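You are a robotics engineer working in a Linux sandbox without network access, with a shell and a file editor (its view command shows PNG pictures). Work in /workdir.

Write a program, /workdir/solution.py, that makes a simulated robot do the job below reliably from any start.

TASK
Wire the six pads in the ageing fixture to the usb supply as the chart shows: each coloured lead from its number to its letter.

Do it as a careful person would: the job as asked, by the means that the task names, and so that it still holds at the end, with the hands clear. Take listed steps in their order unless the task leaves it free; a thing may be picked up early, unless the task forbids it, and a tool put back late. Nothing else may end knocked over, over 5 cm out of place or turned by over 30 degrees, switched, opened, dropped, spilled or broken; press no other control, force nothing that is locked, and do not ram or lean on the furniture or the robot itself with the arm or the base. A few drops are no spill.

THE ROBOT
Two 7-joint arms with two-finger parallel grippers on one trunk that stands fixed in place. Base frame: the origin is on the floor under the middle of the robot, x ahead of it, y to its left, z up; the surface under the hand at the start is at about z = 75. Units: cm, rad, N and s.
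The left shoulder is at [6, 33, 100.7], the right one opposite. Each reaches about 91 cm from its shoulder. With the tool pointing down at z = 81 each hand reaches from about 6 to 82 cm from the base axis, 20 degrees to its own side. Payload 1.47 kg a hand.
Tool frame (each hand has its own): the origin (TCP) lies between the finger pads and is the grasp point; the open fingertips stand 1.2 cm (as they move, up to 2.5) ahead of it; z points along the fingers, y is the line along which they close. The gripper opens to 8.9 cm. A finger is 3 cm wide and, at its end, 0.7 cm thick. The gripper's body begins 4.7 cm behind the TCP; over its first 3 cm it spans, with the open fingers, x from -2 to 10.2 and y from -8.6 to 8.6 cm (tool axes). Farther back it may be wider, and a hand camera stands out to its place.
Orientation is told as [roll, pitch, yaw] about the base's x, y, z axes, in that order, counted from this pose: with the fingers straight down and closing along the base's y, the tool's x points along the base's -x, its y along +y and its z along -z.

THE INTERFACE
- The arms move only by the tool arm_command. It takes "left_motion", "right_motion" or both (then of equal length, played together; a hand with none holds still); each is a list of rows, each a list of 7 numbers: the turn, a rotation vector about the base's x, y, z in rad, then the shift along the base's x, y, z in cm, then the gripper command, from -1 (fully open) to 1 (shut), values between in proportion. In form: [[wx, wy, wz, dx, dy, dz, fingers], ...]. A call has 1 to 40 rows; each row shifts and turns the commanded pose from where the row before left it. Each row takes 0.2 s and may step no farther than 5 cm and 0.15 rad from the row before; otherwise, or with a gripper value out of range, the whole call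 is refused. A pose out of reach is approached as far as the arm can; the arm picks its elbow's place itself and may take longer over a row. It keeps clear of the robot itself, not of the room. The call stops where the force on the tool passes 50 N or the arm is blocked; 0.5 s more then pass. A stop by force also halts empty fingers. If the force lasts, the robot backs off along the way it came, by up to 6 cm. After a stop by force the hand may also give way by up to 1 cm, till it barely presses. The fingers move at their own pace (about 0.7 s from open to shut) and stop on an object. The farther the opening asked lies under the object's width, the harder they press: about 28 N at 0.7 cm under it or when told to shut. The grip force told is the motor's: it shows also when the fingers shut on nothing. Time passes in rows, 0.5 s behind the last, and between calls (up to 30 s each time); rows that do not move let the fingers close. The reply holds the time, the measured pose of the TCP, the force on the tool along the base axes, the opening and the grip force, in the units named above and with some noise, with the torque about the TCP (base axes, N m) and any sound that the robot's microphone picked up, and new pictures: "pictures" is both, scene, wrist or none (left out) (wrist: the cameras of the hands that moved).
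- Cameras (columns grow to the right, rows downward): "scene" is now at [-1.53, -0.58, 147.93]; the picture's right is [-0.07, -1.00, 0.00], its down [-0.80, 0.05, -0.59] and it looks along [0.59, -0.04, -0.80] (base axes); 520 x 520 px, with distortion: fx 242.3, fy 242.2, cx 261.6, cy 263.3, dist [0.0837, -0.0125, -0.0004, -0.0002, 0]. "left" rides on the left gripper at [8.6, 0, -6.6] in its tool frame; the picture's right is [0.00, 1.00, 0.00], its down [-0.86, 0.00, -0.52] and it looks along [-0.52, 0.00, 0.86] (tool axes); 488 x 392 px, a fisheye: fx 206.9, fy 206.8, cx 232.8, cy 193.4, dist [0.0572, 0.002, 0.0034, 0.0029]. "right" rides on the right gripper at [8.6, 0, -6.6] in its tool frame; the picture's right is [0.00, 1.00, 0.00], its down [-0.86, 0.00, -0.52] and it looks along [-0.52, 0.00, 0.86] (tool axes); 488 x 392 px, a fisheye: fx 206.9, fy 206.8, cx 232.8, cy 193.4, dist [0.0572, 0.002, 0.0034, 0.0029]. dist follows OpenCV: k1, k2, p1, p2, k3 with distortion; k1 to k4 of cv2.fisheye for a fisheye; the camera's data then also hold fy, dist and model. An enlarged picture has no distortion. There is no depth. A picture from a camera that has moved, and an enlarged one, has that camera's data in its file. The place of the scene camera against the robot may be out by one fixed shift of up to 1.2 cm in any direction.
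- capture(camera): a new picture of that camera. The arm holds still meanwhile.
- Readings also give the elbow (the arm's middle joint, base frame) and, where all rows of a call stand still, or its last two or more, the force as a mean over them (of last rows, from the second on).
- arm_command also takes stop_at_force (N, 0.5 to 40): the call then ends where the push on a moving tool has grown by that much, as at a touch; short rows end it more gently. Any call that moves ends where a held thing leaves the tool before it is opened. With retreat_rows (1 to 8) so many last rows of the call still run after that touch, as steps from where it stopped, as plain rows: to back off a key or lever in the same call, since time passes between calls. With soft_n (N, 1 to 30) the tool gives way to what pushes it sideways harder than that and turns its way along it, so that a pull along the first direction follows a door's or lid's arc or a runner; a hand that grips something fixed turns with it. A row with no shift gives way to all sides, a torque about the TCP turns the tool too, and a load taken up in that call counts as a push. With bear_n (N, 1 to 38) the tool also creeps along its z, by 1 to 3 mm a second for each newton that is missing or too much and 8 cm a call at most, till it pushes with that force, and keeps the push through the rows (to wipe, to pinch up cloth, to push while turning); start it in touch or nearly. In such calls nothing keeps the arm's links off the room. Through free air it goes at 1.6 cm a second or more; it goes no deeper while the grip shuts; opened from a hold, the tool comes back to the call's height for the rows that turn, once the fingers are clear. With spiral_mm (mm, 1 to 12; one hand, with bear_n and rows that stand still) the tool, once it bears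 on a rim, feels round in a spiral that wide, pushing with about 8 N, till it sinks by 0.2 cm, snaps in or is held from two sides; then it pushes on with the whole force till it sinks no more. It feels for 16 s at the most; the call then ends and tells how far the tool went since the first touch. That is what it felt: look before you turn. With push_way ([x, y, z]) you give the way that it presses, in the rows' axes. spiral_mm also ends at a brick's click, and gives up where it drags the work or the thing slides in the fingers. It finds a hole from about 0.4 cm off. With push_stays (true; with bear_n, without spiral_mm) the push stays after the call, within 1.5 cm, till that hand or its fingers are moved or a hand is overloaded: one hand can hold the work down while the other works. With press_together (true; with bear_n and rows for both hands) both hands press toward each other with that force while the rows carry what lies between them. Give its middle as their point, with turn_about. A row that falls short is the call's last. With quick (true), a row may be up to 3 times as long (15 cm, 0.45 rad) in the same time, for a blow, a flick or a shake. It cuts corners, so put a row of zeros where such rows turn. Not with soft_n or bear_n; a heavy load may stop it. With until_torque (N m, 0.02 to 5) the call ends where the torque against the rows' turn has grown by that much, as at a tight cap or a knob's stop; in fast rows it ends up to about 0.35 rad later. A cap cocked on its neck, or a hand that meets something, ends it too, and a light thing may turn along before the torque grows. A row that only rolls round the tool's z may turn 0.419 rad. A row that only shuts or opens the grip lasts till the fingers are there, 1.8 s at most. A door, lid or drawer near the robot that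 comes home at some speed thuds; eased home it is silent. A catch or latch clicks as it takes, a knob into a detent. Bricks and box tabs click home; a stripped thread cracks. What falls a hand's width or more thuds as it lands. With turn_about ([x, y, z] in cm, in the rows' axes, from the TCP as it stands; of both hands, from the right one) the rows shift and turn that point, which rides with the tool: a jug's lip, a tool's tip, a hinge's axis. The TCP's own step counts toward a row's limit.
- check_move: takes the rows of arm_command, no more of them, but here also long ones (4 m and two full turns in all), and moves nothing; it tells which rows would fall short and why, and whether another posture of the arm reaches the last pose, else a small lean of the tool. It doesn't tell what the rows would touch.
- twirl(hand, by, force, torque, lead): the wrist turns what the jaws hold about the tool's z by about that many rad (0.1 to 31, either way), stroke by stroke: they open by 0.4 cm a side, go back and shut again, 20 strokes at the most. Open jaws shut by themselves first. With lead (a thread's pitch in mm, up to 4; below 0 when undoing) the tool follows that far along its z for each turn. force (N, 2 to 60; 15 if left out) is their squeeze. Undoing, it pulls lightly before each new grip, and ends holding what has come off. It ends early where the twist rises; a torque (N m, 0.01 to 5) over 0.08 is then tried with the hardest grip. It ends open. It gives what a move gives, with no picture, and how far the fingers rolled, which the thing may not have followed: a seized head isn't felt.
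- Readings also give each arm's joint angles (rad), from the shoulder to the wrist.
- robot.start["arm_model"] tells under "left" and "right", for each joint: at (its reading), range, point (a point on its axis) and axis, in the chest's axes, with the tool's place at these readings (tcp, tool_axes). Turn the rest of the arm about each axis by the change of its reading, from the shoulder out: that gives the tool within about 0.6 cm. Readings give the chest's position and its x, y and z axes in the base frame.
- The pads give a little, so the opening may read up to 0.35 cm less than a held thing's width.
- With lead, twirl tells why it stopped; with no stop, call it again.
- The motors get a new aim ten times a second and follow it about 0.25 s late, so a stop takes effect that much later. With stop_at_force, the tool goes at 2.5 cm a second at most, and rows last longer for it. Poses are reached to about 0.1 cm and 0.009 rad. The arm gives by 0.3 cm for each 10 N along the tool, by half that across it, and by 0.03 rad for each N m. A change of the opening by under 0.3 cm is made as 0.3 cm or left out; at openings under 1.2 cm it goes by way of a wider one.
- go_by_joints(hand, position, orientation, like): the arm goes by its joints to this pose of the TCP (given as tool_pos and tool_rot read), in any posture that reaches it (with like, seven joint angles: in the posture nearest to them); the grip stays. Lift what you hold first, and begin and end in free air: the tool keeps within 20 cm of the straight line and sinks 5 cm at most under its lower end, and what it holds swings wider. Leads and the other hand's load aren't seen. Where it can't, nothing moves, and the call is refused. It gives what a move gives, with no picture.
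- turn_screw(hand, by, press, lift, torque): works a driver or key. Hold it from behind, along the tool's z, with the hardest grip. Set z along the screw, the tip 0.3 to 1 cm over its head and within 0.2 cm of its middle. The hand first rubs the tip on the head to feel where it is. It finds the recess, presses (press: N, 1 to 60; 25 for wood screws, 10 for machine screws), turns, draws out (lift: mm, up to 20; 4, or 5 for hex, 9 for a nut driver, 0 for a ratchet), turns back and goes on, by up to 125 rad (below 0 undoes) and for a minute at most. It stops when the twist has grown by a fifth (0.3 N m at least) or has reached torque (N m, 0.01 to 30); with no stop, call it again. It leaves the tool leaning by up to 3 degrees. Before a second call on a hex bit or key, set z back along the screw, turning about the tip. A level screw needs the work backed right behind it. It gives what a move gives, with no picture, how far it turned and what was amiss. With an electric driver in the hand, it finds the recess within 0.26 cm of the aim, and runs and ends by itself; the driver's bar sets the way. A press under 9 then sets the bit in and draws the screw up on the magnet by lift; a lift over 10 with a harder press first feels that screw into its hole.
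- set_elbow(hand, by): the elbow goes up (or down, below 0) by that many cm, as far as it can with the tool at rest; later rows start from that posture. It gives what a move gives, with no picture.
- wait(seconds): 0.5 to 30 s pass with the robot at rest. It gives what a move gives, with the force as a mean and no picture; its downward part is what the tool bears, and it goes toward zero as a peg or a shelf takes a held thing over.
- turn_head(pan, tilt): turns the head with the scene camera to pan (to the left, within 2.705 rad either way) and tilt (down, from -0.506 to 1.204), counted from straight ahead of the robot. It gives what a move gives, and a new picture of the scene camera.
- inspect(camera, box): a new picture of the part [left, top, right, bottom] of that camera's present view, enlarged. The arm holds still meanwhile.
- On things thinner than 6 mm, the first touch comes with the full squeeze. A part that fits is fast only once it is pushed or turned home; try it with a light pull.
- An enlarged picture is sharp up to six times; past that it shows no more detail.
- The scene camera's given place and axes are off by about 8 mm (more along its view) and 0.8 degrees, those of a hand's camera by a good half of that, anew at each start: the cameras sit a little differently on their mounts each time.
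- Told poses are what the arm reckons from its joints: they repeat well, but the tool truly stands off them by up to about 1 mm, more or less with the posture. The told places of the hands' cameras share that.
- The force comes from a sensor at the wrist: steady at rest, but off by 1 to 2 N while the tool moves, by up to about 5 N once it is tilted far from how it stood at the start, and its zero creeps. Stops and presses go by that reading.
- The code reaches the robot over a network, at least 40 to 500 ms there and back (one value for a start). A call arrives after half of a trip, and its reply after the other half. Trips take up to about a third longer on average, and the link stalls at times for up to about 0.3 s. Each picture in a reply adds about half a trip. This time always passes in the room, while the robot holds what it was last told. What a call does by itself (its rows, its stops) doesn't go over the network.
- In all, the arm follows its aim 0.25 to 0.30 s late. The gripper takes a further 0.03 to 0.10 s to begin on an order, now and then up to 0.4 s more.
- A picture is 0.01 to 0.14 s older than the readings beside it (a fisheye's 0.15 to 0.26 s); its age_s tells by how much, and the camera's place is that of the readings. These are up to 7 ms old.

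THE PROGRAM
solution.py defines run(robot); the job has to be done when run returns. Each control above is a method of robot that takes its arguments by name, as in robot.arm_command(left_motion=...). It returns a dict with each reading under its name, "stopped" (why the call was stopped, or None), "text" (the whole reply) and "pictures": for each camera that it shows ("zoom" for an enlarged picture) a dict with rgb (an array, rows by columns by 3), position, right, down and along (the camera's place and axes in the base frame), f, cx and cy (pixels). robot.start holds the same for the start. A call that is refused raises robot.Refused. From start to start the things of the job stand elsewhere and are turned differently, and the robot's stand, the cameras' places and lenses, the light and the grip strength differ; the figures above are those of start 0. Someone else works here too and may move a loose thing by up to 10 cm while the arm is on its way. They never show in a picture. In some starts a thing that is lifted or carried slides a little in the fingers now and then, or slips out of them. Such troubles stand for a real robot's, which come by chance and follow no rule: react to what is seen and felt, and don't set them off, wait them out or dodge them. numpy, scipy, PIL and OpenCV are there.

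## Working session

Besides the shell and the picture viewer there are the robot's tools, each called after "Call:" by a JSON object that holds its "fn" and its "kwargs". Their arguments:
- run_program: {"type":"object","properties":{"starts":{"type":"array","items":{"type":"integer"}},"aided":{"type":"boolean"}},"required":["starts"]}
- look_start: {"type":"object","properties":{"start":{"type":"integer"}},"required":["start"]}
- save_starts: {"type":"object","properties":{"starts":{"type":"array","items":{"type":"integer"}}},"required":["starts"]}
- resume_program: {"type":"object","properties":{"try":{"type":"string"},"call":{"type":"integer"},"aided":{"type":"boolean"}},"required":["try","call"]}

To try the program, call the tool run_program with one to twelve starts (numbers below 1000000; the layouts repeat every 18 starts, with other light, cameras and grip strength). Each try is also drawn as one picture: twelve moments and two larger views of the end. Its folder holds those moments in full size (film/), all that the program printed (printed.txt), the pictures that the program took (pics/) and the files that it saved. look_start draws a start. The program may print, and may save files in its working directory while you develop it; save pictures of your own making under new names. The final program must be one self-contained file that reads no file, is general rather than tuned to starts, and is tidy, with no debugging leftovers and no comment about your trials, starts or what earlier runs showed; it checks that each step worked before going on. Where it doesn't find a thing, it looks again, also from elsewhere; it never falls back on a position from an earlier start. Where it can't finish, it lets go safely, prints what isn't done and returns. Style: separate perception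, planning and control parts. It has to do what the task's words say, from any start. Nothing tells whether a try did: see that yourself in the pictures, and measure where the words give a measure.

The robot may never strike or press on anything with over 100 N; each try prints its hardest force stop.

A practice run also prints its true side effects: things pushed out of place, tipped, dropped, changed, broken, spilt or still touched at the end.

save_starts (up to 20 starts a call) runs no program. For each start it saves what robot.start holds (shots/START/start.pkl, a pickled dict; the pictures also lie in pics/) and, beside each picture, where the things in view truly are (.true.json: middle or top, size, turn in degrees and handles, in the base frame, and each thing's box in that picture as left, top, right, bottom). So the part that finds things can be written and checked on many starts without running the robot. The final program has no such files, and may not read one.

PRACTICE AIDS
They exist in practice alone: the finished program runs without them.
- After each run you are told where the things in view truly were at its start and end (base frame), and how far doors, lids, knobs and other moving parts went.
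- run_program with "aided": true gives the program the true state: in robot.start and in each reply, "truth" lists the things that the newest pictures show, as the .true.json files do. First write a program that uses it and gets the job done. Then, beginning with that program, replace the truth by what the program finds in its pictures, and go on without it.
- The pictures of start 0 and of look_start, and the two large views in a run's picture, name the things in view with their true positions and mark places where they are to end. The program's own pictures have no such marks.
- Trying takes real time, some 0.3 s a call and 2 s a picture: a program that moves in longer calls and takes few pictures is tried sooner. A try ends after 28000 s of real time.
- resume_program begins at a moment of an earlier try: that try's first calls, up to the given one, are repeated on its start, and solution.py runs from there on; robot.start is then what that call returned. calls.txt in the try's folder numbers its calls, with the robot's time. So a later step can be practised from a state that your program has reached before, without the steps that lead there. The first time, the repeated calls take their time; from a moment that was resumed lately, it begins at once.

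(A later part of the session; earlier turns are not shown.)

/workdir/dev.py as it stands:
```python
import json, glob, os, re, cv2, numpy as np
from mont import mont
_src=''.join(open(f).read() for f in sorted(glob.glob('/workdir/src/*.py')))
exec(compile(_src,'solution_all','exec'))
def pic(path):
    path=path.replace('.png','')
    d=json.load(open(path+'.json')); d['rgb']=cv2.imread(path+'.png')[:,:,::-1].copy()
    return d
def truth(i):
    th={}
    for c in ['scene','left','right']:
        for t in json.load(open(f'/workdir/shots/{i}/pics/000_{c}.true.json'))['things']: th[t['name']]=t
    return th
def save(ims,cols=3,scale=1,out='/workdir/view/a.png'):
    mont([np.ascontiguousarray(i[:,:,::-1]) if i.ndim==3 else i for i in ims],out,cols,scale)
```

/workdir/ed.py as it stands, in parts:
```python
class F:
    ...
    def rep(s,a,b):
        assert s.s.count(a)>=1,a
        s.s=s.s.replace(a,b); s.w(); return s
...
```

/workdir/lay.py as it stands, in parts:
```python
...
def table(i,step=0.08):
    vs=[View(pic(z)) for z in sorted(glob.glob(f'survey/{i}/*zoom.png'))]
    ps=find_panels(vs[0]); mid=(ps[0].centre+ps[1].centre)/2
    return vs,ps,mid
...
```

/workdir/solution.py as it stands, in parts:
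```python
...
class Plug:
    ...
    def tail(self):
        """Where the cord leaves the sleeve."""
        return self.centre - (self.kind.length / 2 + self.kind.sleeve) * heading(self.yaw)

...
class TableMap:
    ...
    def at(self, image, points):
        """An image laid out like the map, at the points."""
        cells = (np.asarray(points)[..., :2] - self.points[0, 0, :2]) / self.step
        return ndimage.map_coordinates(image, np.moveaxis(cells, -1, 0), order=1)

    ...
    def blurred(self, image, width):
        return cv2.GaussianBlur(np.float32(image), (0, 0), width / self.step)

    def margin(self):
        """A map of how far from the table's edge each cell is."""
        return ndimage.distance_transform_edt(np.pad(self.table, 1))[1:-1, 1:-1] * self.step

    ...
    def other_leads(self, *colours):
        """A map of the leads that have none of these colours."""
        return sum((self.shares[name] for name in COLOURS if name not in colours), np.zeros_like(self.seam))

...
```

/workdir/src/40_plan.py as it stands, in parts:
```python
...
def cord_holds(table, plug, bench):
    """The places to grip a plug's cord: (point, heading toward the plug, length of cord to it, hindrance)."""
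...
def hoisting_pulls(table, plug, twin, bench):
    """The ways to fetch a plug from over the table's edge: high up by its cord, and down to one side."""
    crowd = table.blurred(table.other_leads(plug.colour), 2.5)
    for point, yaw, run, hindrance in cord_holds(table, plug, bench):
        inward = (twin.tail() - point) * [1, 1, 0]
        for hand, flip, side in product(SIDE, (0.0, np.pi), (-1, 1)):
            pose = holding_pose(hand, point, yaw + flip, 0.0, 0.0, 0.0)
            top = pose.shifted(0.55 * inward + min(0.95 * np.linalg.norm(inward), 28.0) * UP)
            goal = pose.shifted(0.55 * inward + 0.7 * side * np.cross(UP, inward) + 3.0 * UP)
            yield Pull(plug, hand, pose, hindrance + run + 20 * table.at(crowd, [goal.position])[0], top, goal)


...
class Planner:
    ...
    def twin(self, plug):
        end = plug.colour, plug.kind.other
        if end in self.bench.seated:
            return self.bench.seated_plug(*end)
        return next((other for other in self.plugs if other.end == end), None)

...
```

```bash
cd /workdir && cat src/10_camera.py src/20_bench.py src/25_calib.py
```

```text
"""Wires six pads to a USB supply as the chart on the bench shows.

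Perception finds the socket rows, the chart and the plugs in the pictures.
Planning picks the next plug, the hand and the grip.  Control moves the arms.
Units: cm, rad, N; everything is in the robot's base frame unless noted.
"""
import re
from collections import Counter, defaultdict
from dataclasses import dataclass, replace
from itertools import combinations, permutations, product

import cv2
import numpy as np
from scipy import ndimage
from scipy.optimize import least_squares, linear_sum_assignment, minimize
from scipy.spatial.transform import Rotation

# =============================================================================
# Sizes of the parts and of the robot
# =============================================================================

TABLE_Z = 75.0
SOCKET_HEIGHT = 4.2       # middle of a socket over the table
SOCKET_PITCH = 4.5
LABEL_HEIGHT = 1.9        # middle of a label over its socket
BOX_WIDTH, BOX_DEPTH, BOX_HEIGHT = 28.0, 11.0, 8.0
CORD, LEAD_LENGTH = 0.36, 52.0
COLOURS = ("red", "orange", "yellow", "blue", "white", "black")

FINGERTIP = 2.55          # ahead of the TCP at small openings
FINGER_WIDTH, FINGER_THICKNESS = 3.0, 0.45
FULL_OPENING = 8.9
CAMERA_MOUNT = np.array([8.6, 0.0, -6.6])
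SIDE = {"left": 1, "right": -1}
UP = np.array([0.0, 0.0, 1.0])


@dataclass(frozen=True)
class Kind:
    """Shape of a plug: its body, the metal tip ahead of it, the sleeve behind it."""
    name: str
    length: float
    width: float
    height: float
    tip_length: float
    tip_width: float
    tip_height: float
    sleeve: float = 0.8

    @property
    def other(self):
        """The kind of plug at the lead's other end."""
        return SMALL if self is WIDE else WIDE

    def is_gripped(self, opening):
        """Whether fingers at this opening may hold the body, and nothing else, at any roll."""
        return self.height - 0.14 < opening < np.hypot(self.width, self.height) + 0.08

    def is_square(self, opening):
        """Whether fingers at this opening lie flat on the body's narrow sides."""
        return -0.14 < opening - self.width < 0.1


WIDE = Kind("wide", 2.8, 1.6, 0.9, 1.05, 1.2, 0.45)
SMALL = Kind("small", 2.5, 1.3, 0.8, 0.7, 0.84, 0.26)


# =============================================================================
# Geometry
# =============================================================================

def heading(yaw):
    return np.array([np.cos(yaw), np.sin(yaw), 0.0])


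def across(yaw):
    """The level unit vector to the left of a heading."""
    return np.array([-np.sin(yaw), np.cos(yaw), 0.0])


def wrap(angle):
    return (angle + np.pi) % (2 * np.pi) - np.pi


def tool_axes(roll=0.0, pitch=0.0, yaw=0.0):
    """The tool's axes (columns) for an orientation as the robot tells it."""
    return Rotation.from_euler("xyz", [roll, pitch, yaw]).as_matrix() @ np.diag([-1.0, 1.0, -1.0])


class View:
    """A picture and its camera; error is the camera's (turn, shift) off its told pose."""

    def __init__(self, picture, error=np.zeros(6)):
        self.picture = picture
        self.rgb = picture["rgb"]
        u, _, vt = np.linalg.svd(np.array([picture[k] for k in ("right", "down", "along")], float))
        told = u @ vt
        self.axes = Rotation.from_rotvec(error[:3]).as_matrix().T @ told
        self.position = np.asarray(picture["position"], float) + error[3:] @ told
        self.focal = np.array([picture["f"], picture.get("fy", picture["f"])], float)
        self.centre = np.array([picture["cx"], picture["cy"]], float)
        self.model = picture.get("model")
        self.dist = np.asarray(picture.get("dist", ()), float)

    def _stretch(self, r2):
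        """The lens's radial stretch."""
        k = self.dist if self.model == "fisheye" else self.dist[[0, 1, 4]]
        return 1 + sum(c * r2 ** (i + 1) for i, c in enumerate(k))

    def project(self, points):
        c = (np.asarray(points, float) - self.position) @ self.axes.T
        if self.model == "fisheye":
            r = np.hypot(c[..., :1], c[..., 1:2]) + 1e-12
            xy = c[..., :2] / r * np.arctan2(r, c[..., 2:])
        else:
            xy = c[..., :2] / np.maximum(c[..., 2:], 1e-3)
        if self.model:
            xy = xy * self._stretch(np.minimum((xy ** 2).sum(-1, keepdims=True), 3.0))
        return xy * self.focal + self.centre

    def rays(self, pixels):
        seen = xy = (np.asarray(pixels, float) - self.centre) / self.focal
        for _ in range(15 if self.model else 0):
            xy = seen / self._stretch((xy ** 2).sum(-1, keepdims=True))
        r = np.hypot(xy[..., :1], xy[..., 1:]) + 1e-12
        angle = r if self.model == "fisheye" else np.arctan(r)
        return np.concatenate([xy / r * np.sin(angle), np.cos(angle)], -1) @ self.axes

    def on_plane(self, pixels, point, normal=UP):
        rays = self.rays(pixels)
        return self.position + rays * ((point - self.position) @ normal / (rays @ normal))[..., None]

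    def shows(self, points, margin=2):
        pixels = self.project(points)
        size = np.array(self.rgb.shape[1::-1])
        return ((pixels >= margin) & (pixels <= size - 1 - margin)).all(-1)

    def above(self, point):
        """This view, cut off at the picture row in which a point is."""
        self.rgb = self.rgb[:int(self.project(point)[1])]
        return self

    def sample(self, points, image=None):
        """The picture (or an image laid out like it) at a 2-D array of points."""
        pixels = self.project(points).astype(np.float32)
        return cv2.remap(self.rgb if image is None else image, pixels[..., 0], pixels[..., 1],
                         cv2.INTER_LINEAR, borderMode=cv2.BORDER_REPLICATE)


def box_corners(centre, size):
    return np.array([centre + np.array(size) * [x, y, z] / 2 for x in (-1, 1) for y in (-1, 1) for z in (-1, 1)])


def patch(centre, right, down, width, height, step):
    """A grid of points on a plane, laid out like a picture."""
    u = np.arange(-width / 2 + step / 2, width / 2, step)
    v = np.arange(-height / 2 + step / 2, height / 2, step)
    return centre + u[None, :, None] * right + v[:, None, None] * down


# =============================================================================
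# Perception: the socket rows and the chart
# =============================================================================

@dataclass
class Panel:
    """A row of six sockets; yaw is the way in which a plug goes in."""
    centre: np.ndarray
    yaw: float

    def sockets(self):
        return self.centre + np.outer(2.5 - np.arange(6), across(self.yaw)) * SOCKET_PITCH

    def with_neighbours(self):
        """This row, and the two that it could be mistaken for: one socket to either side."""
        return [Panel(self.centre + n * SOCKET_PITCH * across(self.yaw), self.yaw) for n in (0, -1, 1)]

    def distance(self, points):
        """Level distance of points from the box."""
        d = np.asarray(points) - self.centre
        ahead = np.abs(d @ heading(self.yaw) - BOX_DEPTH / 2) - BOX_DEPTH / 2
        aside = np.abs(d @ across(self.yaw)) - BOX_WIDTH / 2
        return np.hypot(np.maximum(ahead, 0), np.maximum(aside, 0))


def grey(rgb):
    return rgb.astype(np.float32).mean(-1)


def ink(rgb, size):
    """How much darker than its ground each pixel is (0 to 1), for marks under size pixels."""
    level = cv2.GaussianBlur(grey(rgb), (0, 0), 0.5)
    ground = cv2.morphologyEx(cv2.GaussianBlur(level, (0, 0), 1.0), cv2.MORPH_CLOSE,
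                              np.ones((size, size), np.uint8))
    return np.clip(1 - level / (ground + 1), 0, 1)


def blobs(mask, least):
    """The pixels (column, row) of each connected part of a mask."""
    labels, _ = ndimage.label(mask, np.ones((3, 3)))
    found = []
    for i, where in enumerate(ndimage.find_objects(labels), 1):
        rows, columns = np.nonzero(labels[where] == i)
        if len(rows) >= least:
            found.append(np.column_stack([columns + where[1].start, rows + where[0].start]))
    return found


def find_panels(view):
    """The rows of six dark slots in a picture of the head camera, the widest slots first."""
    level = (TABLE_Z + SOCKET_HEIGHT) * UP
    size = int(view.focal[0] / 60) | 1
    darkness = ink(view.rgb, size)
    marks, widths = [], []
    for pixels in blobs(darkness > 0.25, 3):
        middle = view.on_plane(pixels.mean(0), level)
        ahead = (middle - view.position) * [1, 1, 0]
        if middle[0] < 0 or np.linalg.norm(ahead) > 130:
            continue
        on_face = view.on_plane(pixels, middle, np.array([1.0, 0.0, 0.0]))
        width, height = on_face[:, 1:].std(0) * 12 ** 0.5
        if 0.6 < width < 2.0 and height < min(0.75 * width, 1.1):
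            marks.append(middle)
            widths.append(width)
    marks, widths, rows = np.array(marks), np.array(widths), []
    for a, b in combinations(range(len(marks)), 2):
        span = (marks[a] - marks[b]) * np.sign(marks[a][1] - marks[b][1])
        yaw = np.arctan2(-span[0], span[1])
        if abs(np.linalg.norm(span) - 5 * SOCKET_PITCH) > 1.0 or abs(yaw) > 0.8:
            continue
        expected = np.linspace(marks[a], marks[b], 6)
        gaps = np.linalg.norm(expected[:, None] - marks, axis=-1)
        if gaps.min(1).max() < 0.35:
            members = gaps.argmin(1)
            rows.append((widths[members].mean(), Panel(marks[members].mean(0), yaw)))
    return [panel for _, panel in sorted(rows, key=lambda row: -row[0])]


def find_slots(view, panel, reach):
    """The pixels of the middles of the panel's slots, by socket, sought within reach (cm)."""
    step, found = 0.04, {}
    for index, socket in enumerate(panel.sockets()):
        points = patch(socket, -across(panel.yaw), -UP, 3.0 + 2 * reach, 1.6 + 2 * reach, step)
        sight = socket - view.position
        if not view.shows(socket, 8) or sight @ heading(panel.yaw) < 0.3 * np.linalg.norm(sight):
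            continue
        level = cv2.GaussianBlur(grey(view.sample(points)), (0, 0), 1.0)
        ground = cv2.morphologyEx(level, cv2.MORPH_CLOSE, np.ones((31, 31), np.uint8))
        darkness = 1 - level / (ground + 1)
        nearest = reach
        for cells in blobs(darkness > 0.4, 60):
            width, height = cells.std(0) * step * 12 ** 0.5
            filled = len(cells) * step ** 2 / (width * height + 1e-6)
            if not (0.75 < width < 1.6 and 0.2 < height < 0.8 and filled > 0.9):
                continue
            near = np.zeros(level.shape, np.uint8)
            near[cells[:, 1], cells[:, 0]] = 1
            weight = np.clip(darkness - 0.25, 0, 0.3) * cv2.dilate(near, np.ones((5, 5), np.uint8))
            middle = (points * weight[..., None]).sum((0, 1)) / weight.sum()
            if np.linalg.norm(middle - socket) < nearest:
                nearest, found[index] = np.linalg.norm(middle - socket), view.project(middle)
    return found


def find_again(view, panel):
    """The panel where this view has it, if that is a few cm from where it is thought to be."""
    shifts = sorted(product(range(-3, 4), repeat=2), key=np.linalg.norm)
    return max((Panel(panel.centre + [x, y, 0], panel.yaw) for x, y in shifts),
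               key=lambda shifted: len(find_slots(view, shifted, 0.7)))


def glyph(darkness):
    """A printed sign, centred and scaled to a standard size, as a unit vector."""
    moments = cv2.moments(darkness)
    x, y = moments["m10"] / moments["m00"], moments["m01"] / moments["m00"]
    sx, sy = np.sqrt(np.array([moments["mu20"], moments["mu02"]]) / moments["m00"]) / 7
    shape = cv2.warpAffine(darkness, np.array([[sx, 0, x - 16 * sx], [0, sy, y - 16 * sy]]), (33, 33),
                           flags=cv2.INTER_LINEAR | cv2.WARP_INVERSE_MAP)
    shape = cv2.GaussianBlur(shape, (0, 0), 1.5)
    shape -= shape.mean()
    return shape.ravel() / np.linalg.norm(shape)


def read_labels(view, panel):
    """The signs printed over the panel's sockets."""
    signs = []
    for socket in panel.sockets():
        points = patch(socket + LABEL_HEIGHT * UP, -across(panel.yaw), -UP, 2.8, 2.4, 0.04)
        level = grey(view.sample(points))
        darkness = 1 - level / np.percentile(level, 70)
        signs.append(glyph(np.clip(darkness / darkness.max() - 0.25, 0, 1).astype(np.float32)))
    return np.array(signs)


def name_colour(rgb, paper):
    """The name of a printed colour, seen beside white paper."""
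    colour = np.float32(rgb / paper)
    hue, saturation, value = cv2.cvtColor(colour[None, None], cv2.COLOR_RGB2HSV)[0, 0]
    if value < 0.4:
        return "black"
    if saturation < 0.3:
        return "white"
    hues = {"red": 0, "orange": 22, "yellow": 48, "blue": 220}
    return min(hues, key=lambda name: abs(wrap(np.radians(hue - hues[name]))))


def find_bars(rgb):
    """The left and right ends of the chart's strongly coloured bars, from the top."""
    hue, saturation, value = cv2.split(cv2.cvtColor(rgb, cv2.COLOR_RGB2HSV))
    coloured = np.uint8((saturation > 120) & (value > 50) & ((hue < 35) | (hue > 100)))
    bars = []
    for pixels in blobs(cv2.morphologyEx(coloured, cv2.MORPH_CLOSE, np.ones((1, 15), np.uint8)), 60):
        middle = pixels.mean(0)
        axis = np.linalg.svd(pixels - middle, full_matrices=False)[2][0]
        axis = axis * np.sign(axis[0])
        along, aside = (pixels - middle) @ axis, (pixels - middle) @ [-axis[1], axis[0]]
        length, thickness = np.ptp(along), np.ptp(aside) + 1
        if 5 < length / thickness < 16 and axis[0] > 0.85 and len(pixels) > 0.5 * length * thickness:
            bars.append((middle + along.min() * axis, middle + along.max() * axis))
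    bars, stack = np.array(bars).reshape(-1, 2, 2), np.zeros((0, 2, 2))
    for bar in bars:
        span = bar[1] - bar[0]
        offsets = (bars - bar) @ np.array([span, [-span[1], span[0]]]).T / (span @ span)
        alike = bars[(np.abs(offsets) < [0.2, 0.9]).all((1, 2))]
        if len(alike) > len(stack):
            stack = alike[np.argsort(alike[:, 0, 1])]
    return stack if len(stack) >= 3 else None


def read_chart(rgb):
    """Each colour's pair of signs (left, right of its bar), or None if the chart isn't clear."""
    bars = find_bars(rgb)
    if bars is None:
        return None
    unit, margin = 300, 150
    drop = unit * np.linalg.norm(bars[-1].mean(0) - bars[0].mean(0)) / np.linalg.norm(bars[:, 1] - bars[:, 0], axis=1).mean()
    top = unit - drop / 2
    corners = np.float32([[margin, top], [margin + unit, top], [margin, top + drop], [margin + unit, top + drop]])
    sheet = cv2.warpPerspective(rgb, cv2.getPerspectiveTransform(np.float32(bars[[0, -1]].reshape(4, 2)), corners),
                                (2 * unit, 2 * unit))
    darkness = ink(sheet, 31)
    columns = []
    for low, high in ((margin - 110, margin - 10), (margin + unit + 10, margin + unit + 110)):
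        signs = []
        for pixels in blobs(darkness > 0.35, 60):
            (left, upper), (right, lower) = pixels.min(0), pixels.max(0)
            if low < left and right < high and 26 < lower - upper < 60 and right - left > 10:
                cut = darkness[max(upper - 2, 0):lower + 3, left - 2:right + 3]
                signs.append(((upper + lower) // 2, glyph(np.clip(cut / cut.max() - 0.25, 0, 1))))
        columns.append([s for s in signs if sum(abs(s[0] - other[0]) < 15 for other in signs) == 1])
    chart = {}
    for row, number in columns[0]:
        for other_row, letter in columns[1]:
            if abs(row - other_row) < 10:
                line = sheet[row - 4:row + 5].astype(np.float32)
                paper = np.median(line[:, margin - 22:margin - 10], (0, 1))
                colour = name_colour(np.median(line[:, margin + 12:margin + 50], (0, 1)), paper)
                if colour in chart:
                    return None
                chart[colour] = (number, letter)
    return chart if len(chart) == 6 else None


def match_signs(signs, labels):
    """For each of the chart's signs the socket that bears it, or None if that is in doubt."""
    likeness = np.array(signs) @ labels.T
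    _, order = linear_sum_assignment(-likeness)
    matched = likeness[:, order]
    own = np.diag(matched)
    lead = own[:, None] + own[None, :] - matched - matched.T + np.eye(len(own))
    return order if own.min() > 0.6 and lead.min() > 0.05 else None


# =============================================================================
# Perception: where the cameras truly sit
# =============================================================================

def adjust(sightings, panels, errors, spread, free_panels):
    """Fits the cameras' errors (and the panels, if free) to the slots that were seen.

    sightings: (camera, picture, panel's index, {socket: pixel}); spread: how far
    off (rad, cm) a camera may be.  Returns the panels, the errors and the misfit in cm.
    """
    cameras = sorted({sighting[0] for sighting in sightings})
    known = np.array([[*panel.centre, panel.yaw] for panel in panels])

    def unpack(x):
        rows = known + free_panels * x[:known.size].reshape(known.shape)
        return ([Panel(row[:3], row[3]) for row in rows],
                {**errors, **dict(zip(cameras, x[known.size:].reshape(-1, 6)))})

    def misses(x):
        fitted, offsets = unpack(x)
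        gaps = []
        for camera, picture, index, slots in sightings:
            view = View(picture, offsets[camera])
            sights = fitted[index].sockets()[list(slots)] - view.position
            gaps.append(np.cross(sights, view.rays(np.reshape(list(slots.values()), (-1, 2)))))
        return np.concatenate(gaps)

    def residuals(x):
        fitted, offsets = unpack(x)
        priors = [offsets[camera] / np.repeat(spread, 3) for camera in cameras]
        heights = [(panel.centre[2] - TABLE_Z - SOCKET_HEIGHT) / 0.02 for panel in fitted]
        return np.concatenate([misses(x).ravel() / 0.04, *priors, heights, x[:known.size] / 3])

    start = np.concatenate([np.zeros(known.size), *(errors[camera] for camera in cameras)])
    x = least_squares(residuals, start, loss="soft_l1", f_scale=2.0, x_scale="jac").x
    return (*unpack(x), float(np.median(np.linalg.norm(misses(x), axis=1))))
```

```bash
cd /workdir && python3 - <<'E'
from ed import F
f=F('src/40_plan.py')
f.rep("""    crowd = table.blurred(table.other_leads(plug.colour), 2.5)
    for point, yaw, run, hindrance in cord_holds(table, plug, bench):
        inward = (twin.tail() - point) * [1, 1, 0]
""","""    crowd, margin = table.blurred(table.other_leads(plug.colour), 2.5), table.margin()
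    for point, yaw, run, hindrance in cord_holds(table, plug, bench):
        inward = (twin.tail() - point) * [1, 1, 0]
        hindrance += 4 * max(2.0 - table.at(margin, [point])[0], 0)
""")
E
cat ed.py; ./build.sh dbg.py && grep -n "hindrance += 4" solution.py; rm -rf src_032; cp -r src src_032
```

```text
class F:
    def __init__(s,p): s.p='/workdir/'+p; s.s=open(s.p).read()
    def rep(s,a,b):
        assert s.s.count(a)>=1,a
        s.s=s.s.replace(a,b); s.w(); return s
    def between(s,a,b,new):
        i=s.s.index(a); j=s.s.index(b,i) if b else len(s.s); s.s=s.s[:i]+new+s.s[j:]; s.w(); return s
    def w(s): open(s.p,'w').write(s.s)
1126:        hindrance += 4 * max(2.0 - table.at(margin, [point])[0], 0)
```

Call:
{"fn": "run_program", "kwargs": {"starts": [73,75,93,78,79,80,85,86,88,89,83,103]}}

```text
start 73: the program ran to its end; ended at 1373 s after 650 calls; force stops 0; side effects: none; picture: runs/032_start73/film.png
truly, at the start (base frame, cm): red test lead middle [54.8, 1.9, 75.3]; wide red plug middle [52.6, -13.7, 75.4], turned -179.0 degrees; small red plug middle [56.9, -13.2, 75.4], turned 179.0 degrees; yellow test lead middle [39.3, -34.4, 75.2]; wide yellow plug middle [36.4, -19.2, 75.4], turned 3.0 degrees; small yellow plug middle [40.6, -18.9, 75.4], turned 3.0 degrees; blue test lead middle [55.3, -35.9, 75.3]; wide blue plug middle [55.9, -20.3, 75.4], turned -11.0 degrees; small blue plug middle [60.2, -21.3, 75.4], turned -11.0 degrees; white test lead middle [58.4, 9.2, 75.3]; wide white plug middle [54.7, -5.8, 75.4], turned 171.0 degrees; small white plug middle [58.9, -6.3, 75.4], turned 175.0 degrees; black test lead middle [54.1, 6.3, 75.4]; wide black plug middle [42.7, -5.3, 75.4], turned 144.0 degrees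; small black plug middle [47.4, -6.8, 75.5], turned 140.0 degrees; orange test lead middle [53.3, -43.1, 75.3]
truly, at the end (base frame, cm): red test lead middle [56.9, -5.9, 78.2]; wide red plug middle [62.1, 11.8, 79.2], turned -89.0 degrees; small red plug middle [62.1, -25.7, 79.2], turned -92.0 degrees; yellow test lead middle [51.1, -9.5, 76.8]; wide yellow plug middle [62.1, 7.3, 79.2], turned -90.0 degrees; small yellow plug middle [62.1, -21.2, 79.2], turned -90.0 degrees; blue test lead middle [54.6, -18.0, 76.2]; wide blue plug middle [62.1, 2.8, 79.2], turned -90.0 degrees; small blue plug middle [62.1, -34.7, 79.2], turned -92.0 degrees; white test lead middle [57.3, -10.7, 76.4]; wide white plug middle [62.1, -1.8, 79.2], turned -89.0 degrees; small white plug middle [62.1, -30.1, 79.2], turned -93.0 degrees; black test lead middle [57.1, -19.8, 77.0]; wide black plug middle [62.0, -6.2, 79.2], turned -89.0 degrees; small black plug middle [62.1, -43.6, 79.2], turned -93.0 degrees; orange test lead middle [57.6, -26.9, 76.6]
seated 12 actions 24 probes 14 pops 0

start 75: the program ran to its end; ended at 1066 s after 544 calls; force stops 0; side effects: none; picture: runs/032_start75/film.png
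truly, at the start (base frame, cm): red test lead middle [34.7, 18.9, 75.3]; wide red plug middle [41.4, 5.4, 75.4], turned -146.0 degrees; small red plug middle [44.9, 7.7, 75.4], turned -146.0 degrees; yellow test lead middle [39.3, -29.7, 75.2]; wide yellow plug middle [32.1, -16.0, 75.4], turned 20.0 degrees; small yellow plug middle [36.1, -14.6, 75.4], turned 20.0 degrees; blue test lead middle [52.7, -21.6, 75.2]; wide blue plug middle [50.8, -6.9, 75.4], turned 13.0 degrees; small blue plug middle [54.9, -5.9, 75.4], turned 13.0 degrees; white test lead middle [54.7, 22.5, 75.2]; wide white plug middle [51.9, 7.3, 75.4], turned 177.0 degrees; small white plug middle [56.1, 7.1, 75.4], turned 177.0 degrees; black test lead middle [43.9, 28.2, 75.2]; wide black plug middle [33.9, 16.4, 75.4], turned 147.0 degrees; small black plug middle [37.4, 14.1, 75.4], turned 147.0 degrees; orange test lead middle [38.2, -22.5, 75.3]
truly, at the end (base frame, cm): red test lead middle [51.4, 2.4, 78.3]; wide red plug middle [57.1, 21.8, 79.2], turned -89.0 degrees; small red plug middle [57.1, -15.7, 79.2], turned -90.0 degrees; yellow test lead middle [43.8, 2.6, 76.7]; wide yellow plug middle [57.1, 17.3, 79.2], turned -90.0 degrees; small yellow plug middle [57.1, -11.2, 79.2], turned -90.0 degrees; blue test lead middle [51.8, -6.4, 76.5]; wide blue plug middle [57.1, 12.8, 79.2], turned -90.0 degrees; small blue plug middle [57.1, -24.7, 79.2], turned -91.0 degrees; white test lead middle [53.9, -1.3, 76.6]; wide white plug middle [57.1, 8.3, 79.2], turned -90.0 degrees; small white plug middle [57.1, -20.2, 79.2], turned -91.0 degrees; black test lead middle [46.8, -13.6, 76.4]; wide black plug middle [57.1, 3.8, 79.2], turned -90.0 degrees; small black plug middle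 [57.1, -33.7, 79.2], turned 88.0 degrees; orange test lead middle [49.0, -15.3, 76.7]
seated 12 actions 18 probes 14 pops 0

start 93: the program ran to its end; ended at 1454 s after 661 calls; force stops 0; side effects: none; picture: runs/032_start93/film.png
truly, at the start (base frame, cm): red test lead middle [34.7, 18.9, 75.3]; wide red plug middle [41.4, 5.4, 75.4], turned -146.0 degrees; small red plug middle [44.9, 7.7, 75.4], turned -146.0 degrees; yellow test lead middle [39.3, -29.7, 75.2]; wide yellow plug middle [32.1, -16.0, 75.4], turned 20.0 degrees; small yellow plug middle [36.1, -14.6, 75.4], turned 20.0 degrees; blue test lead middle [52.7, -21.6, 75.2]; wide blue plug middle [50.8, -6.9, 75.4], turned 13.0 degrees; small blue plug middle [54.9, -5.9, 75.4], turned 13.0 degrees; white test lead middle [54.7, 22.5, 75.2]; wide white plug middle [51.9, 7.3, 75.4], turned 177.0 degrees; small white plug middle [56.1, 7.1, 75.4], turned 177.0 degrees; black test lead middle [43.9, 28.2, 75.2]; wide black plug middle [33.9, 16.4, 75.4], turned 147.0 degrees; small black plug middle [37.4, 14.1, 75.4], turned 147.0 degrees; orange test lead middle [38.2, -22.5, 75.3]
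truly, at the end (base frame, cm): red test lead middle [49.0, 1.7, 77.5]; wide red plug middle [57.1, 21.7, 79.2], turned -87.0 degrees; small red plug middle [57.1, -15.7, 79.2], turned -90.0 degrees; yellow test lead middle [43.8, 2.7, 76.9]; wide yellow plug middle [57.1, 17.3, 79.2], turned -90.0 degrees; small yellow plug middle [57.1, -11.2, 79.2], turned -90.0 degrees; blue test lead middle [51.8, -7.5, 76.3]; wide blue plug middle [56.9, 12.5, 79.1], turned -80.0 degrees; small blue plug middle [57.1, -24.7, 79.2], turned -90.0 degrees; white test lead middle [53.3, -2.1, 76.6]; wide white plug middle [57.1, 8.3, 79.2], turned -90.0 degrees; small white plug middle [57.1, -20.2, 79.2], turned -90.0 degrees; black test lead middle [52.1, -10.1, 78.8]; wide black plug middle [57.1, 3.8, 79.2], turned -90.0 degrees; small black plug middle [57.1, -33.7, 79.2], turned -91.0 degrees; orange test lead middle [49.2, -14.9, 76.7]
seated 12 actions 24 probes 15 pops 1

start 78: the program ran to its end; ended at 1115 s after 480 calls; force stops 0; side effects: none; picture: runs/032_start78/film.png
truly, at the start (base frame, cm): red test lead middle [37.2, 34.9, 75.2]; wide red plug middle [39.4, 19.6, 75.4], turned -173.0 degrees; small red plug middle [43.3, 20.7, 75.4], turned -164.0 degrees; yellow test lead middle [36.2, -11.2, 75.2]; wide yellow plug middle [32.6, 2.5, 75.4], turned 28.0 degrees; small yellow plug middle [36.3, 4.5, 75.4], turned 28.0 degrees; blue test lead middle [52.6, -13.3, 75.2]; wide blue plug middle [50.9, 1.4, 75.4], turned 13.0 degrees; small blue plug middle [55.0, 2.3, 75.4], turned 13.0 degrees; white test lead middle [51.7, 26.5, 75.2]; wide white plug middle [50.1, 11.1, 75.4], turned -178.0 degrees; small white plug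 middle [54.3, 11.2, 75.4], turned -178.0 degrees; black test lead middle [34.4, 29.1, 75.3]; wide black plug middle [30.9, 13.8, 75.4], turned 174.0 degrees; small black plug middle [34.8, 13.8, 75.4], turned 178.0 degrees; orange test lead middle [40.9, -19.2, 75.2]
truly, at the end (base frame, cm): red test lead middle [46.6, 13.0, 76.9]; wide red plug middle [57.1, 31.8, 79.2], turned -90.0 degrees; small red plug middle [57.1, -5.7, 79.2], turned 90.0 degrees; yellow test lead middle [44.2, 10.0, 76.8]; wide yellow plug middle [57.1, 27.3, 79.2], turned -90.0 degrees; small yellow plug middle [57.1, -1.2, 79.2], turned -90.0 degrees; blue test lead middle [48.8, 3.2, 77.2]; wide blue plug middle [57.1, 22.8, 79.2], turned -90.0 degrees; small blue plug middle [57.1, -14.7, 79.2], turned -90.0 degrees; white test lead middle [53.6, 4.2, 76.6]; wide white plug middle [57.1, 18.3, 79.2], turned -90.0 degrees; small white plug middle [57.1, -10.2, 79.2], turned -90.0 degrees; black test lead middle [46.9, -4.7, 77.2]; wide black plug middle [57.1, 13.8, 79.2], turned -90.0 degrees; small black plug middle [57.1, -23.7, 79.2], turned 90.0 degrees; orange test lead middle [48.5, -8.0, 76.5]
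seated 12 actions 16 probes 14 pops 0

start 79: the program ran to its end; ended at 1102 s after 585 calls; force stops 0; side effects: none; picture: runs/032_start79/film.png
truly, at the start (base frame, cm): red test lead middle [43.9, 16.8, 75.4]; wide red plug middle [39.2, 2.3, 75.4], turned 170.0 degrees; small red plug middle [43.3, 1.6, 75.4], turned 170.0 degrees; yellow test lead middle [29.2, -23.5, 75.2]; wide yellow plug middle [25.4, -8.5, 75.4], turned 6.0 degrees; small yellow plug middle [29.6, -8.0, 75.4], turned 6.0 degrees; blue test lead middle [41.8, -24.9, 75.2]; wide blue plug middle [44.6, -9.7, 75.4], turned -18.0 degrees; small blue plug middle [48.6, -11.0, 75.4], turned -18.0 degrees; white test lead middle [38.2, 25.1, 75.3]; wide white plug middle [43.9, 10.8, 75.4], turned -156.0 degrees; small white plug middle [47.6, 12.8, 75.4], turned -153.0 degrees; black test lead middle [32.3, 30.1, 75.3]; wide black plug middle [26.7, 16.0, 75.4], turned 169.0 degrees; small black plug middle [30.5, 14.4, 75.4], turned 167.0 degrees; orange test lead middle [39.7, -23.5, 75.4]
truly, at the end (base frame, cm): red test lead middle [47.6, 8.7, 76.5]; wide red plug middle [52.1, 26.8, 79.2], turned -90.0 degrees; small red plug middle [52.1, -10.7, 79.2], turned -90.0 degrees; yellow test lead middle [38.7, 7.0, 76.8]; wide yellow plug middle [52.1, 22.3, 79.2], turned -90.0 degrees; small yellow plug middle [52.1, -6.2, 79.2], turned -90.0 degrees; blue test lead middle [45.3, -3.9, 76.3]; wide blue plug middle [52.1, 17.8, 79.2], turned -90.0 degrees; small blue plug middle [52.1, -19.7, 79.2], turned -91.0 degrees; white test lead middle [41.5, 0.8, 76.8]; wide white plug middle [52.1, 13.3, 79.2], turned -90.0 degrees; small white plug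 middle [52.1, -15.2, 79.2], turned -90.0 degrees; black test lead middle [42.8, -9.9, 77.4]; wide black plug middle [52.1, 8.7, 79.2], turned -90.0 degrees; small black plug middle [52.1, -28.7, 79.2], turned -90.0 degrees; orange test lead middle [38.4, -9.6, 76.8]
seated 12 actions 20 probes 17 pops 0

start 80: the program ran to its end; ended at 1113 s after 538 calls; force stops 0; side effects: none; picture: runs/032_start80/film.png
truly, at the start (base frame, cm): red test lead middle [54.3, 18.0, 75.3]; wide red plug middle [51.0, 3.3, 75.4], turned 169.0 degrees; small red plug middle [55.1, 2.5, 75.4], turned 169.0 degrees; yellow test lead middle [28.2, -18.6, 74.9]; wide yellow plug middle [32.6, -3.8, 75.4], turned -24.0 degrees; small yellow plug middle [36.5, -5.5, 75.4], turned -24.0 degrees; blue test lead middle [54.9, -24.9, 75.2]; wide blue plug middle [49.5, -10.4, 75.4], turned 12.0 degrees; small blue plug middle [53.6, -9.5, 75.4], turned 12.0 degrees; white test lead middle [49.2, 34.3, 75.2]; wide white plug middle [49.2, 18.8, 75.4], turned -172.0 degrees; small white plug middle [53.4, 19.3, 75.4], turned -172.0 degrees; black test lead middle [40.6, 28.4, 75.2]; wide black plug middle [34.7, 14.1, 75.4], turned 166.0 degrees; small black plug middle [38.8, 13.0, 75.4], turned 166.0 degrees; orange test lead middle [45.0, -17.9, 75.2]
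truly, at the end (base frame, cm): red test lead middle [52.7, 13.5, 77.9]; wide red plug middle [57.1, 31.7, 79.2], turned -89.0 degrees; small red plug middle [57.1, -5.7, 79.2], turned -91.0 degrees; yellow test lead middle [43.8, 12.7, 76.8]; wide yellow plug middle [57.1, 27.3, 79.2], turned -90.0 degrees; small yellow plug middle [57.1, -1.2, 79.2], turned -90.0 degrees; blue test lead middle [48.1, 3.1, 76.8]; wide blue plug middle [57.1, 22.8, 79.2], turned -90.0 degrees; small blue plug middle [57.1, -14.8, 79.2], turned -88.0 degrees; white test lead middle [51.9, 7.7, 77.1]; wide white plug middle [57.1, 18.2, 79.2], turned -89.0 degrees; small white plug middle [57.1, -10.2, 79.2], turned 89.0 degrees; black test lead middle [45.8, -4.4, 77.0]; wide black plug middle [57.1, 13.8, 79.2], turned -90.0 degrees; small black plug middle [57.1, -23.7, 79.2], turned 88.0 degrees; orange test lead middle [49.7, -8.5, 76.9]
seated 12 actions 17 probes 14 pops 0

start 85: the program ran to its end; ended at 1042 s after 513 calls; force stops 0; side effects: none; picture: runs/032_start85/film.png
truly, at the start (base frame, cm): red test lead middle [48.7, 16.1, 75.2]; wide red plug middle [49.8, 0.6, 75.4], turned -168.0 degrees; small red plug middle [53.9, 1.5, 75.4], turned -168.0 degrees; yellow test lead middle [36.5, -41.5, 73.9]; wide yellow plug middle [42.1, -27.3, 75.5], turned -30.0 degrees; small yellow plug middle [45.7, -29.4, 75.4], turned -30.0 degrees; blue test lead middle [63.9, -43.4, 75.3]; wide blue plug middle [59.3, -29.2, 75.4], turned 17.0 degrees; small blue plug middle [63.3, -27.9, 75.4], turned 17.0 degrees; white test lead middle [60.4, 2.5, 75.2]; wide white plug middle [60.2, -13.3, 75.4], turned -157.0 degrees; small white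 plug middle [64.1, -11.7, 75.4], turned -157.0 degrees; black test lead middle [46.4, 3.1, 75.2]; wide black plug middle [46.0, -11.1, 75.4], turned 164.0 degrees; small black plug middle [50.0, -12.3, 75.4], turned 164.0 degrees; orange test lead middle [60.6, -35.4, 75.2]
truly, at the end (base frame, cm): red test lead middle [56.5, -7.4, 76.7]; wide red plug middle [67.0, 11.8, 79.2], turned -89.0 degrees; small red plug middle [67.1, -25.7, 79.2], turned 90.0 degrees; yellow test lead middle [55.7, -7.0, 77.3]; wide yellow plug middle [67.1, 7.3, 79.2], turned 90.0 degrees; small yellow plug middle [67.1, -21.2, 79.2], turned -90.0 degrees; blue test lead middle [59.5, -18.2, 76.5]; wide blue plug middle [67.0, 2.6, 79.2], turned -84.0 degrees; small blue plug middle [67.1, -34.7, 79.2], turned -91.0 degrees; white test lead middle [60.6, -11.2, 77.3]; wide white plug middle [67.1, -1.8, 79.2], turned -89.0 degrees; small white plug middle [67.1, -30.2, 79.2], turned -91.0 degrees; black test lead middle [58.3, -24.9, 76.8]; wide black plug middle [67.0, -6.3, 79.2], turned -89.0 degrees; small black plug middle [67.1, -43.7, 79.2], turned -90.0 degrees; orange test lead middle [63.8, -22.8, 76.9]
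seated 12 actions 16 probes 14 pops 0

start 86: the program ran to its end; ended at 1601 s after 784 calls; force stops 0; side effects: none; picture: runs/032_start86/film.png
truly, at the start (base frame, cm): red test lead middle [46.3, 24.2, 75.2]; wide red plug middle [45.4, 8.8, 75.4], turned -175.0 degrees; small red plug middle [49.6, 9.1, 75.4], turned -175.0 degrees; yellow test lead middle [41.2, -25.9, 75.2]; wide yellow plug middle [42.6, -10.9, 75.4], turned -7.0 degrees; small yellow plug middle [46.8, -11.4, 75.4], turned -7.0 degrees; blue test lead middle [49.9, -39.4, 75.3]; wide blue plug middle [54.8, -24.9, 75.4], turned -23.0 degrees; small blue plug middle [58.6, -26.5, 75.4], turned -27.0 degrees; white test lead middle [53.8, 12.6, 75.2]; wide white plug middle [55.4, -2.8, 75.4], turned -166.0 degrees; small white plug middle [59.5, -1.9, 75.4], turned -166.0 degrees; black test lead middle [38.9, 19.9, 75.2]; wide black plug middle [37.9, 4.4, 75.4], turned -176.0 degrees; small black plug middle [42.1, 4.7, 75.4], turned -176.0 degrees; orange test lead middle [48.4, -33.7, 75.3]
truly, at the end (base frame, cm): red test lead middle [51.7, -1.9, 76.4]; wide red plug middle [62.1, 16.8, 79.2], turned -90.0 degrees; small red plug middle [62.1, -20.7, 79.2], turned 90.0 degrees; yellow test lead middle [51.0, -4.1, 77.0]; wide yellow plug middle [62.1, 12.3, 79.2], turned -90.0 degrees; small yellow plug middle [62.1, -16.2, 79.2], turned -90.0 degrees; blue test lead middle [57.8, -12.6, 76.4]; wide blue plug middle [62.1, 7.8, 79.2], turned -90.0 degrees; small blue plug middle [62.1, -29.7, 79.2], turned -91.0 degrees; white test lead middle [58.6, -7.6, 76.5]; wide white plug middle [62.1, 3.3, 79.2], turned -90.0 degrees; small white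 plug middle [62.1, -25.2, 79.2], turned -90.0 degrees; black test lead middle [50.8, -20.8, 77.5]; wide black plug middle [62.1, -1.3, 79.2], turned -88.0 degrees; small black plug middle [62.1, -38.7, 79.2], turned -90.0 degrees; orange test lead middle [56.2, -22.5, 76.9]
seated 12 actions 21 probes 34 pops 0

start 88: the program ran to its end; ended at 1089 s after 541 calls; force stops 0; side effects: none; picture: runs/032_start88/film.png
truly, at the start (base frame, cm): red test lead middle [56.7, -0.1, 75.2]; wide red plug middle [60.3, -13.2, 75.4], turned 178.0 degrees; small red plug middle [64.5, -13.4, 75.4], turned 178.0 degrees; yellow test lead middle [47.2, -23.6, 75.3]; wide yellow plug middle [46.6, -9.1, 75.4], turned 13.0 degrees; small yellow plug middle [50.7, -8.1, 75.4], turned 13.0 degrees; blue test lead middle [64.3, -37.9, 75.2]; wide blue plug middle [58.7, -23.5, 75.4], turned 13.0 degrees; small blue plug middle [62.8, -22.5, 75.4], turned 13.0 degrees; white test lead middle [60.2, 11.8, 75.2]; wide white plug middle [59.8, -3.7, 75.4], turned -174.0 degrees; small white plug middle [63.9, -3.2, 75.4], turned -174.0 degrees; black test lead middle [44.6, 15.8, 75.2]; wide black plug middle [45.1, 0.3, 75.4], turned -170.0 degrees; small black plug middle [49.3, 1.0, 75.4], turned -170.0 degrees; orange test lead middle [44.4, -31.4, 75.2]
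truly, at the end (base frame, cm): red test lead middle [61.4, -3.7, 76.5]; wide red plug middle [67.0, 16.8, 79.2], turned -90.0 degrees; small red plug middle [67.1, -20.7, 79.2], turned -90.0 degrees; yellow test lead middle [54.5, -3.1, 77.2]; wide yellow plug middle [67.1, 12.3, 79.2], turned -90.0 degrees; small yellow plug middle [67.1, -16.2, 79.2], turned -90.0 degrees; blue test lead middle [61.9, -13.7, 76.4]; wide blue plug middle [67.1, 7.8, 79.2], turned -89.0 degrees; small blue plug middle [67.1, -29.7, 79.2], turned -90.0 degrees; white test lead middle [58.1, -7.2, 77.0]; wide white plug middle [67.1, 3.3, 79.2], turned -90.0 degrees; small white plug middle [67.1, -25.2, 79.2], turned -90.0 degrees; black test lead middle [59.0, -19.6, 76.7]; wide black plug middle [67.1, -1.2, 79.2], turned -90.0 degrees; small black plug middle [67.1, -38.7, 79.2], turned -90.0 degrees; orange test lead middle [57.4, -21.5, 77.2]
seated 12 actions 18 probes 12 pops 0

start 89: the program ran to its end; ended at 1588 s after 757 calls; force stops 0; side effects: none; picture: runs/032_start89/film.png
truly, at the start (base frame, cm): red test lead middle [34.8, 26.9, 75.3]; wide red plug middle [41.6, 12.9, 75.4], turned -146.0 degrees; small red plug middle [45.3, 15.6, 75.5], turned -148.0 degrees; yellow test lead middle [40.6, -25.5, 75.4]; wide yellow plug middle [32.1, -13.0, 75.4], turned 19.0 degrees; small yellow plug middle [34.5, -11.1, 75.4], turned 25.0 degrees; blue test lead middle [54.3, -24.2, 75.2]; wide blue plug middle [49.4, -9.5, 75.4], turned 10.0 degrees; small blue plug middle [53.6, -8.7, 75.4], turned 10.0 degrees; white test lead middle [53.8, 20.0, 75.2]; wide white plug middle [50.4, 4.8, 75.4], turned 175.0 degrees; small white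 plug middle [54.5, 4.5, 75.4], turned 175.0 degrees; black test lead middle [41.9, 27.6, 75.3]; wide black plug middle [32.3, 15.6, 75.5], turned 150.0 degrees; small black plug middle [36.2, 13.0, 75.5], turned 149.0 degrees; orange test lead middle [40.9, -15.8, 75.2]
truly, at the end (base frame, cm): red test lead middle [50.2, 6.0, 76.7]; wide red plug middle [57.1, 26.8, 79.2], turned -90.0 degrees; small red plug middle [57.1, -10.8, 79.2], turned -89.0 degrees; yellow test lead middle [43.8, 7.1, 76.5]; wide yellow plug middle [57.1, 22.3, 79.2], turned -90.0 degrees; small yellow plug middle [57.1, -6.2, 79.2], turned -90.0 degrees; blue test lead middle [51.8, -3.8, 76.6]; wide blue plug middle [57.1, 17.8, 79.2], turned -90.0 degrees; small blue plug middle [57.1, -19.7, 79.2], turned -92.0 degrees; white test lead middle [53.5, 3.2, 76.4]; wide white plug middle [57.1, 13.3, 79.2], turned -90.0 degrees; small white plug middle [57.1, -15.2, 79.2], turned -90.0 degrees; black test lead middle [50.1, -7.7, 77.4]; wide black plug middle [57.0, 8.6, 79.2], turned -86.0 degrees; small black plug middle [57.1, -28.7, 79.2], turned 90.0 degrees; orange test lead middle [49.7, -11.8, 76.9]
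seated 12 actions 24 probes 16 pops 2

start 83: the program ran to its end; ended at 798 s after 412 calls; force stops 0; side effects: none; picture: runs/032_start83/film.png
truly, at the start (base frame, cm): red test lead middle [37.2, 25.6, 75.2]; wide red plug middle [41.3, 10.8, 75.4], turned -157.0 degrees; small red plug middle [45.2, 12.4, 75.4], turned -157.0 degrees; yellow test lead middle [33.6, -13.9, 75.2]; wide yellow plug middle [30.2, 1.2, 75.4], turned 6.0 degrees; small yellow plug middle [34.4, 1.5, 75.4], turned 5.0 degrees; blue test lead middle [52.1, -17.0, 75.2]; wide blue plug middle [48.9, -2.7, 75.4], turned 20.0 degrees; small blue plug middle [52.8, -1.2, 75.4], turned 20.0 degrees; white test lead middle [49.1, 21.4, 75.2]; wide white plug middle [49.5, 5.9, 75.4], turned -171.0 degrees; small white plug middle [53.6, 6.5, 75.4], turned -171.0 degrees; black test lead middle [25.2, 25.1, 71.9]; wide black plug middle [31.2, 11.9, 75.5], turned -146.0 degrees; small black plug middle [34.5, 14.4, 75.5], turned -144.0 degrees; orange test lead middle [36.4, -21.7, 75.3]
truly, at the end (base frame, cm): red test lead middle [49.8, 8.5, 76.4]; wide red plug middle [57.1, 26.8, 79.2], turned -90.0 degrees; small red plug middle [57.1, -10.7, 79.2], turned -92.0 degrees; yellow test lead middle [46.1, 2.9, 76.7]; wide yellow plug middle [57.1, 22.3, 79.1], turned -90.0 degrees; small yellow plug middle [57.1, -6.2, 79.2], turned -90.0 degrees; blue test lead middle [50.5, -0.8, 76.9]; wide blue plug middle [57.1, 17.8, 79.2], turned -90.0 degrees; small blue plug middle [57.1, -19.7, 79.2], turned -90.0 degrees; white test lead middle [53.9, 3.0, 76.6]; wide white plug middle [57.1, 13.3, 79.2], turned -90.0 degrees; small white plug middle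 [57.1, -15.2, 79.2], turned -91.0 degrees; black test lead middle [49.4, -9.7, 77.8]; wide black plug middle [57.1, 8.8, 79.2], turned -89.0 degrees; small black plug middle [57.1, -28.7, 79.2], turned -90.0 degrees; orange test lead middle [48.0, -12.7, 76.4]
seated 12 actions 13 probes 12 pops 0

start 103: the program ran to its end; ended at 1155 s after 587 calls; force stops 0; side effects: none; picture: runs/032_start103/film.png
truly, at the start (base frame, cm): red test lead middle [48.7, 16.1, 75.2]; wide red plug middle [49.8, 0.6, 75.4], turned -168.0 degrees; small red plug middle [53.9, 1.5, 75.4], turned -168.0 degrees; yellow test lead middle [36.5, -41.5, 73.9]; wide yellow plug middle [42.1, -27.3, 75.5], turned -30.0 degrees; small yellow plug middle [45.7, -29.4, 75.4], turned -30.0 degrees; blue test lead middle [63.9, -43.4, 75.3]; wide blue plug middle [59.3, -29.2, 75.4], turned 17.0 degrees; small blue plug middle [63.3, -27.9, 75.4], turned 17.0 degrees; white test lead middle [60.4, 2.5, 75.2]; wide white plug middle [60.2, -13.3, 75.4], turned -157.0 degrees; small white plug middle [64.1, -11.7, 75.4], turned -157.0 degrees; black test lead middle [46.4, 3.1, 75.2]; wide black plug middle [46.0, -11.1, 75.4], turned 164.0 degrees; small black plug middle [50.0, -12.3, 75.4], turned 164.0 degrees; orange test lead middle [60.6, -35.4, 75.2]
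truly, at the end (base frame, cm): red test lead middle [56.7, -7.1, 76.7]; wide red plug middle [67.0, 11.8, 79.2], turned -89.0 degrees; small red plug middle [67.1, -25.7, 79.2], turned 90.0 degrees; yellow test lead middle [54.3, -7.9, 77.6]; wide yellow plug middle [67.1, 7.3, 79.2], turned -90.0 degrees; small yellow plug middle [67.1, -21.2, 79.2], turned -90.0 degrees; blue test lead middle [59.3, -18.0, 76.6]; wide blue plug middle [67.1, 2.8, 79.2], turned -90.0 degrees; small blue plug middle [67.1, -34.7, 79.2], turned -92.0 degrees; white test lead middle [56.9, -16.2, 76.4]; wide white plug middle [67.1, -1.8, 79.2], turned -89.0 degrees; small white plug middle [67.1, -30.2, 79.2], turned -90.0 degrees; black test lead middle [58.7, -24.8, 76.7]; wide black plug middle [67.1, -6.3, 79.2], turned -90.0 degrees; small black plug middle [67.1, -43.7, 79.2], turned -90.0 degrees; orange test lead middle [63.6, -22.7, 76.7]
seated 12 actions 19 probes 13 pops 1
```

```bash
cd /workdir; cat endv.py; cat s2.sh; ls runs/032_start93 | head -30; ls runs/032_start93/film
```

```text
# endv.py RUN... : final overview zooms cropped round the boxes
import sys,glob,re,numpy as np,cv2
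from dev import *
ims=[]
for run in sys.argv[1:]:
    fs=sorted(glob.glob(f'runs/{run}/pics/*zoom.png'),key=lambda f:int(f.split('/')[-1].split('_')[0]))[-2:]
    ims+= [cv2.imread(f)[...,::-1] for f in fs]
print([i.shape for i in ims])
save(ims,2,0.7)
python3 sm.py $@ | sed -E 's/ (L\[[^]]*\]|esc[0-9.]*|y-?[0-9]+|off-0\.[0-9])//g; s/( \*search \[\])+/ *s/g; s/PASSED/P/g; s/\*lifted /^/; s/ stopped in row.{0,16}//g' | cut -c1-165
calls.txt
film
film.png
log.txt
pics
printed.txt
solution.py
00_0s.png
01_36s.png
02_91s.png
03_143s.png
04_222s.png
05_327s.png
06_532s.png
07_730s.png
08_902s.png
09_1057s.png
10_1309s.png
11_1454s.png
```

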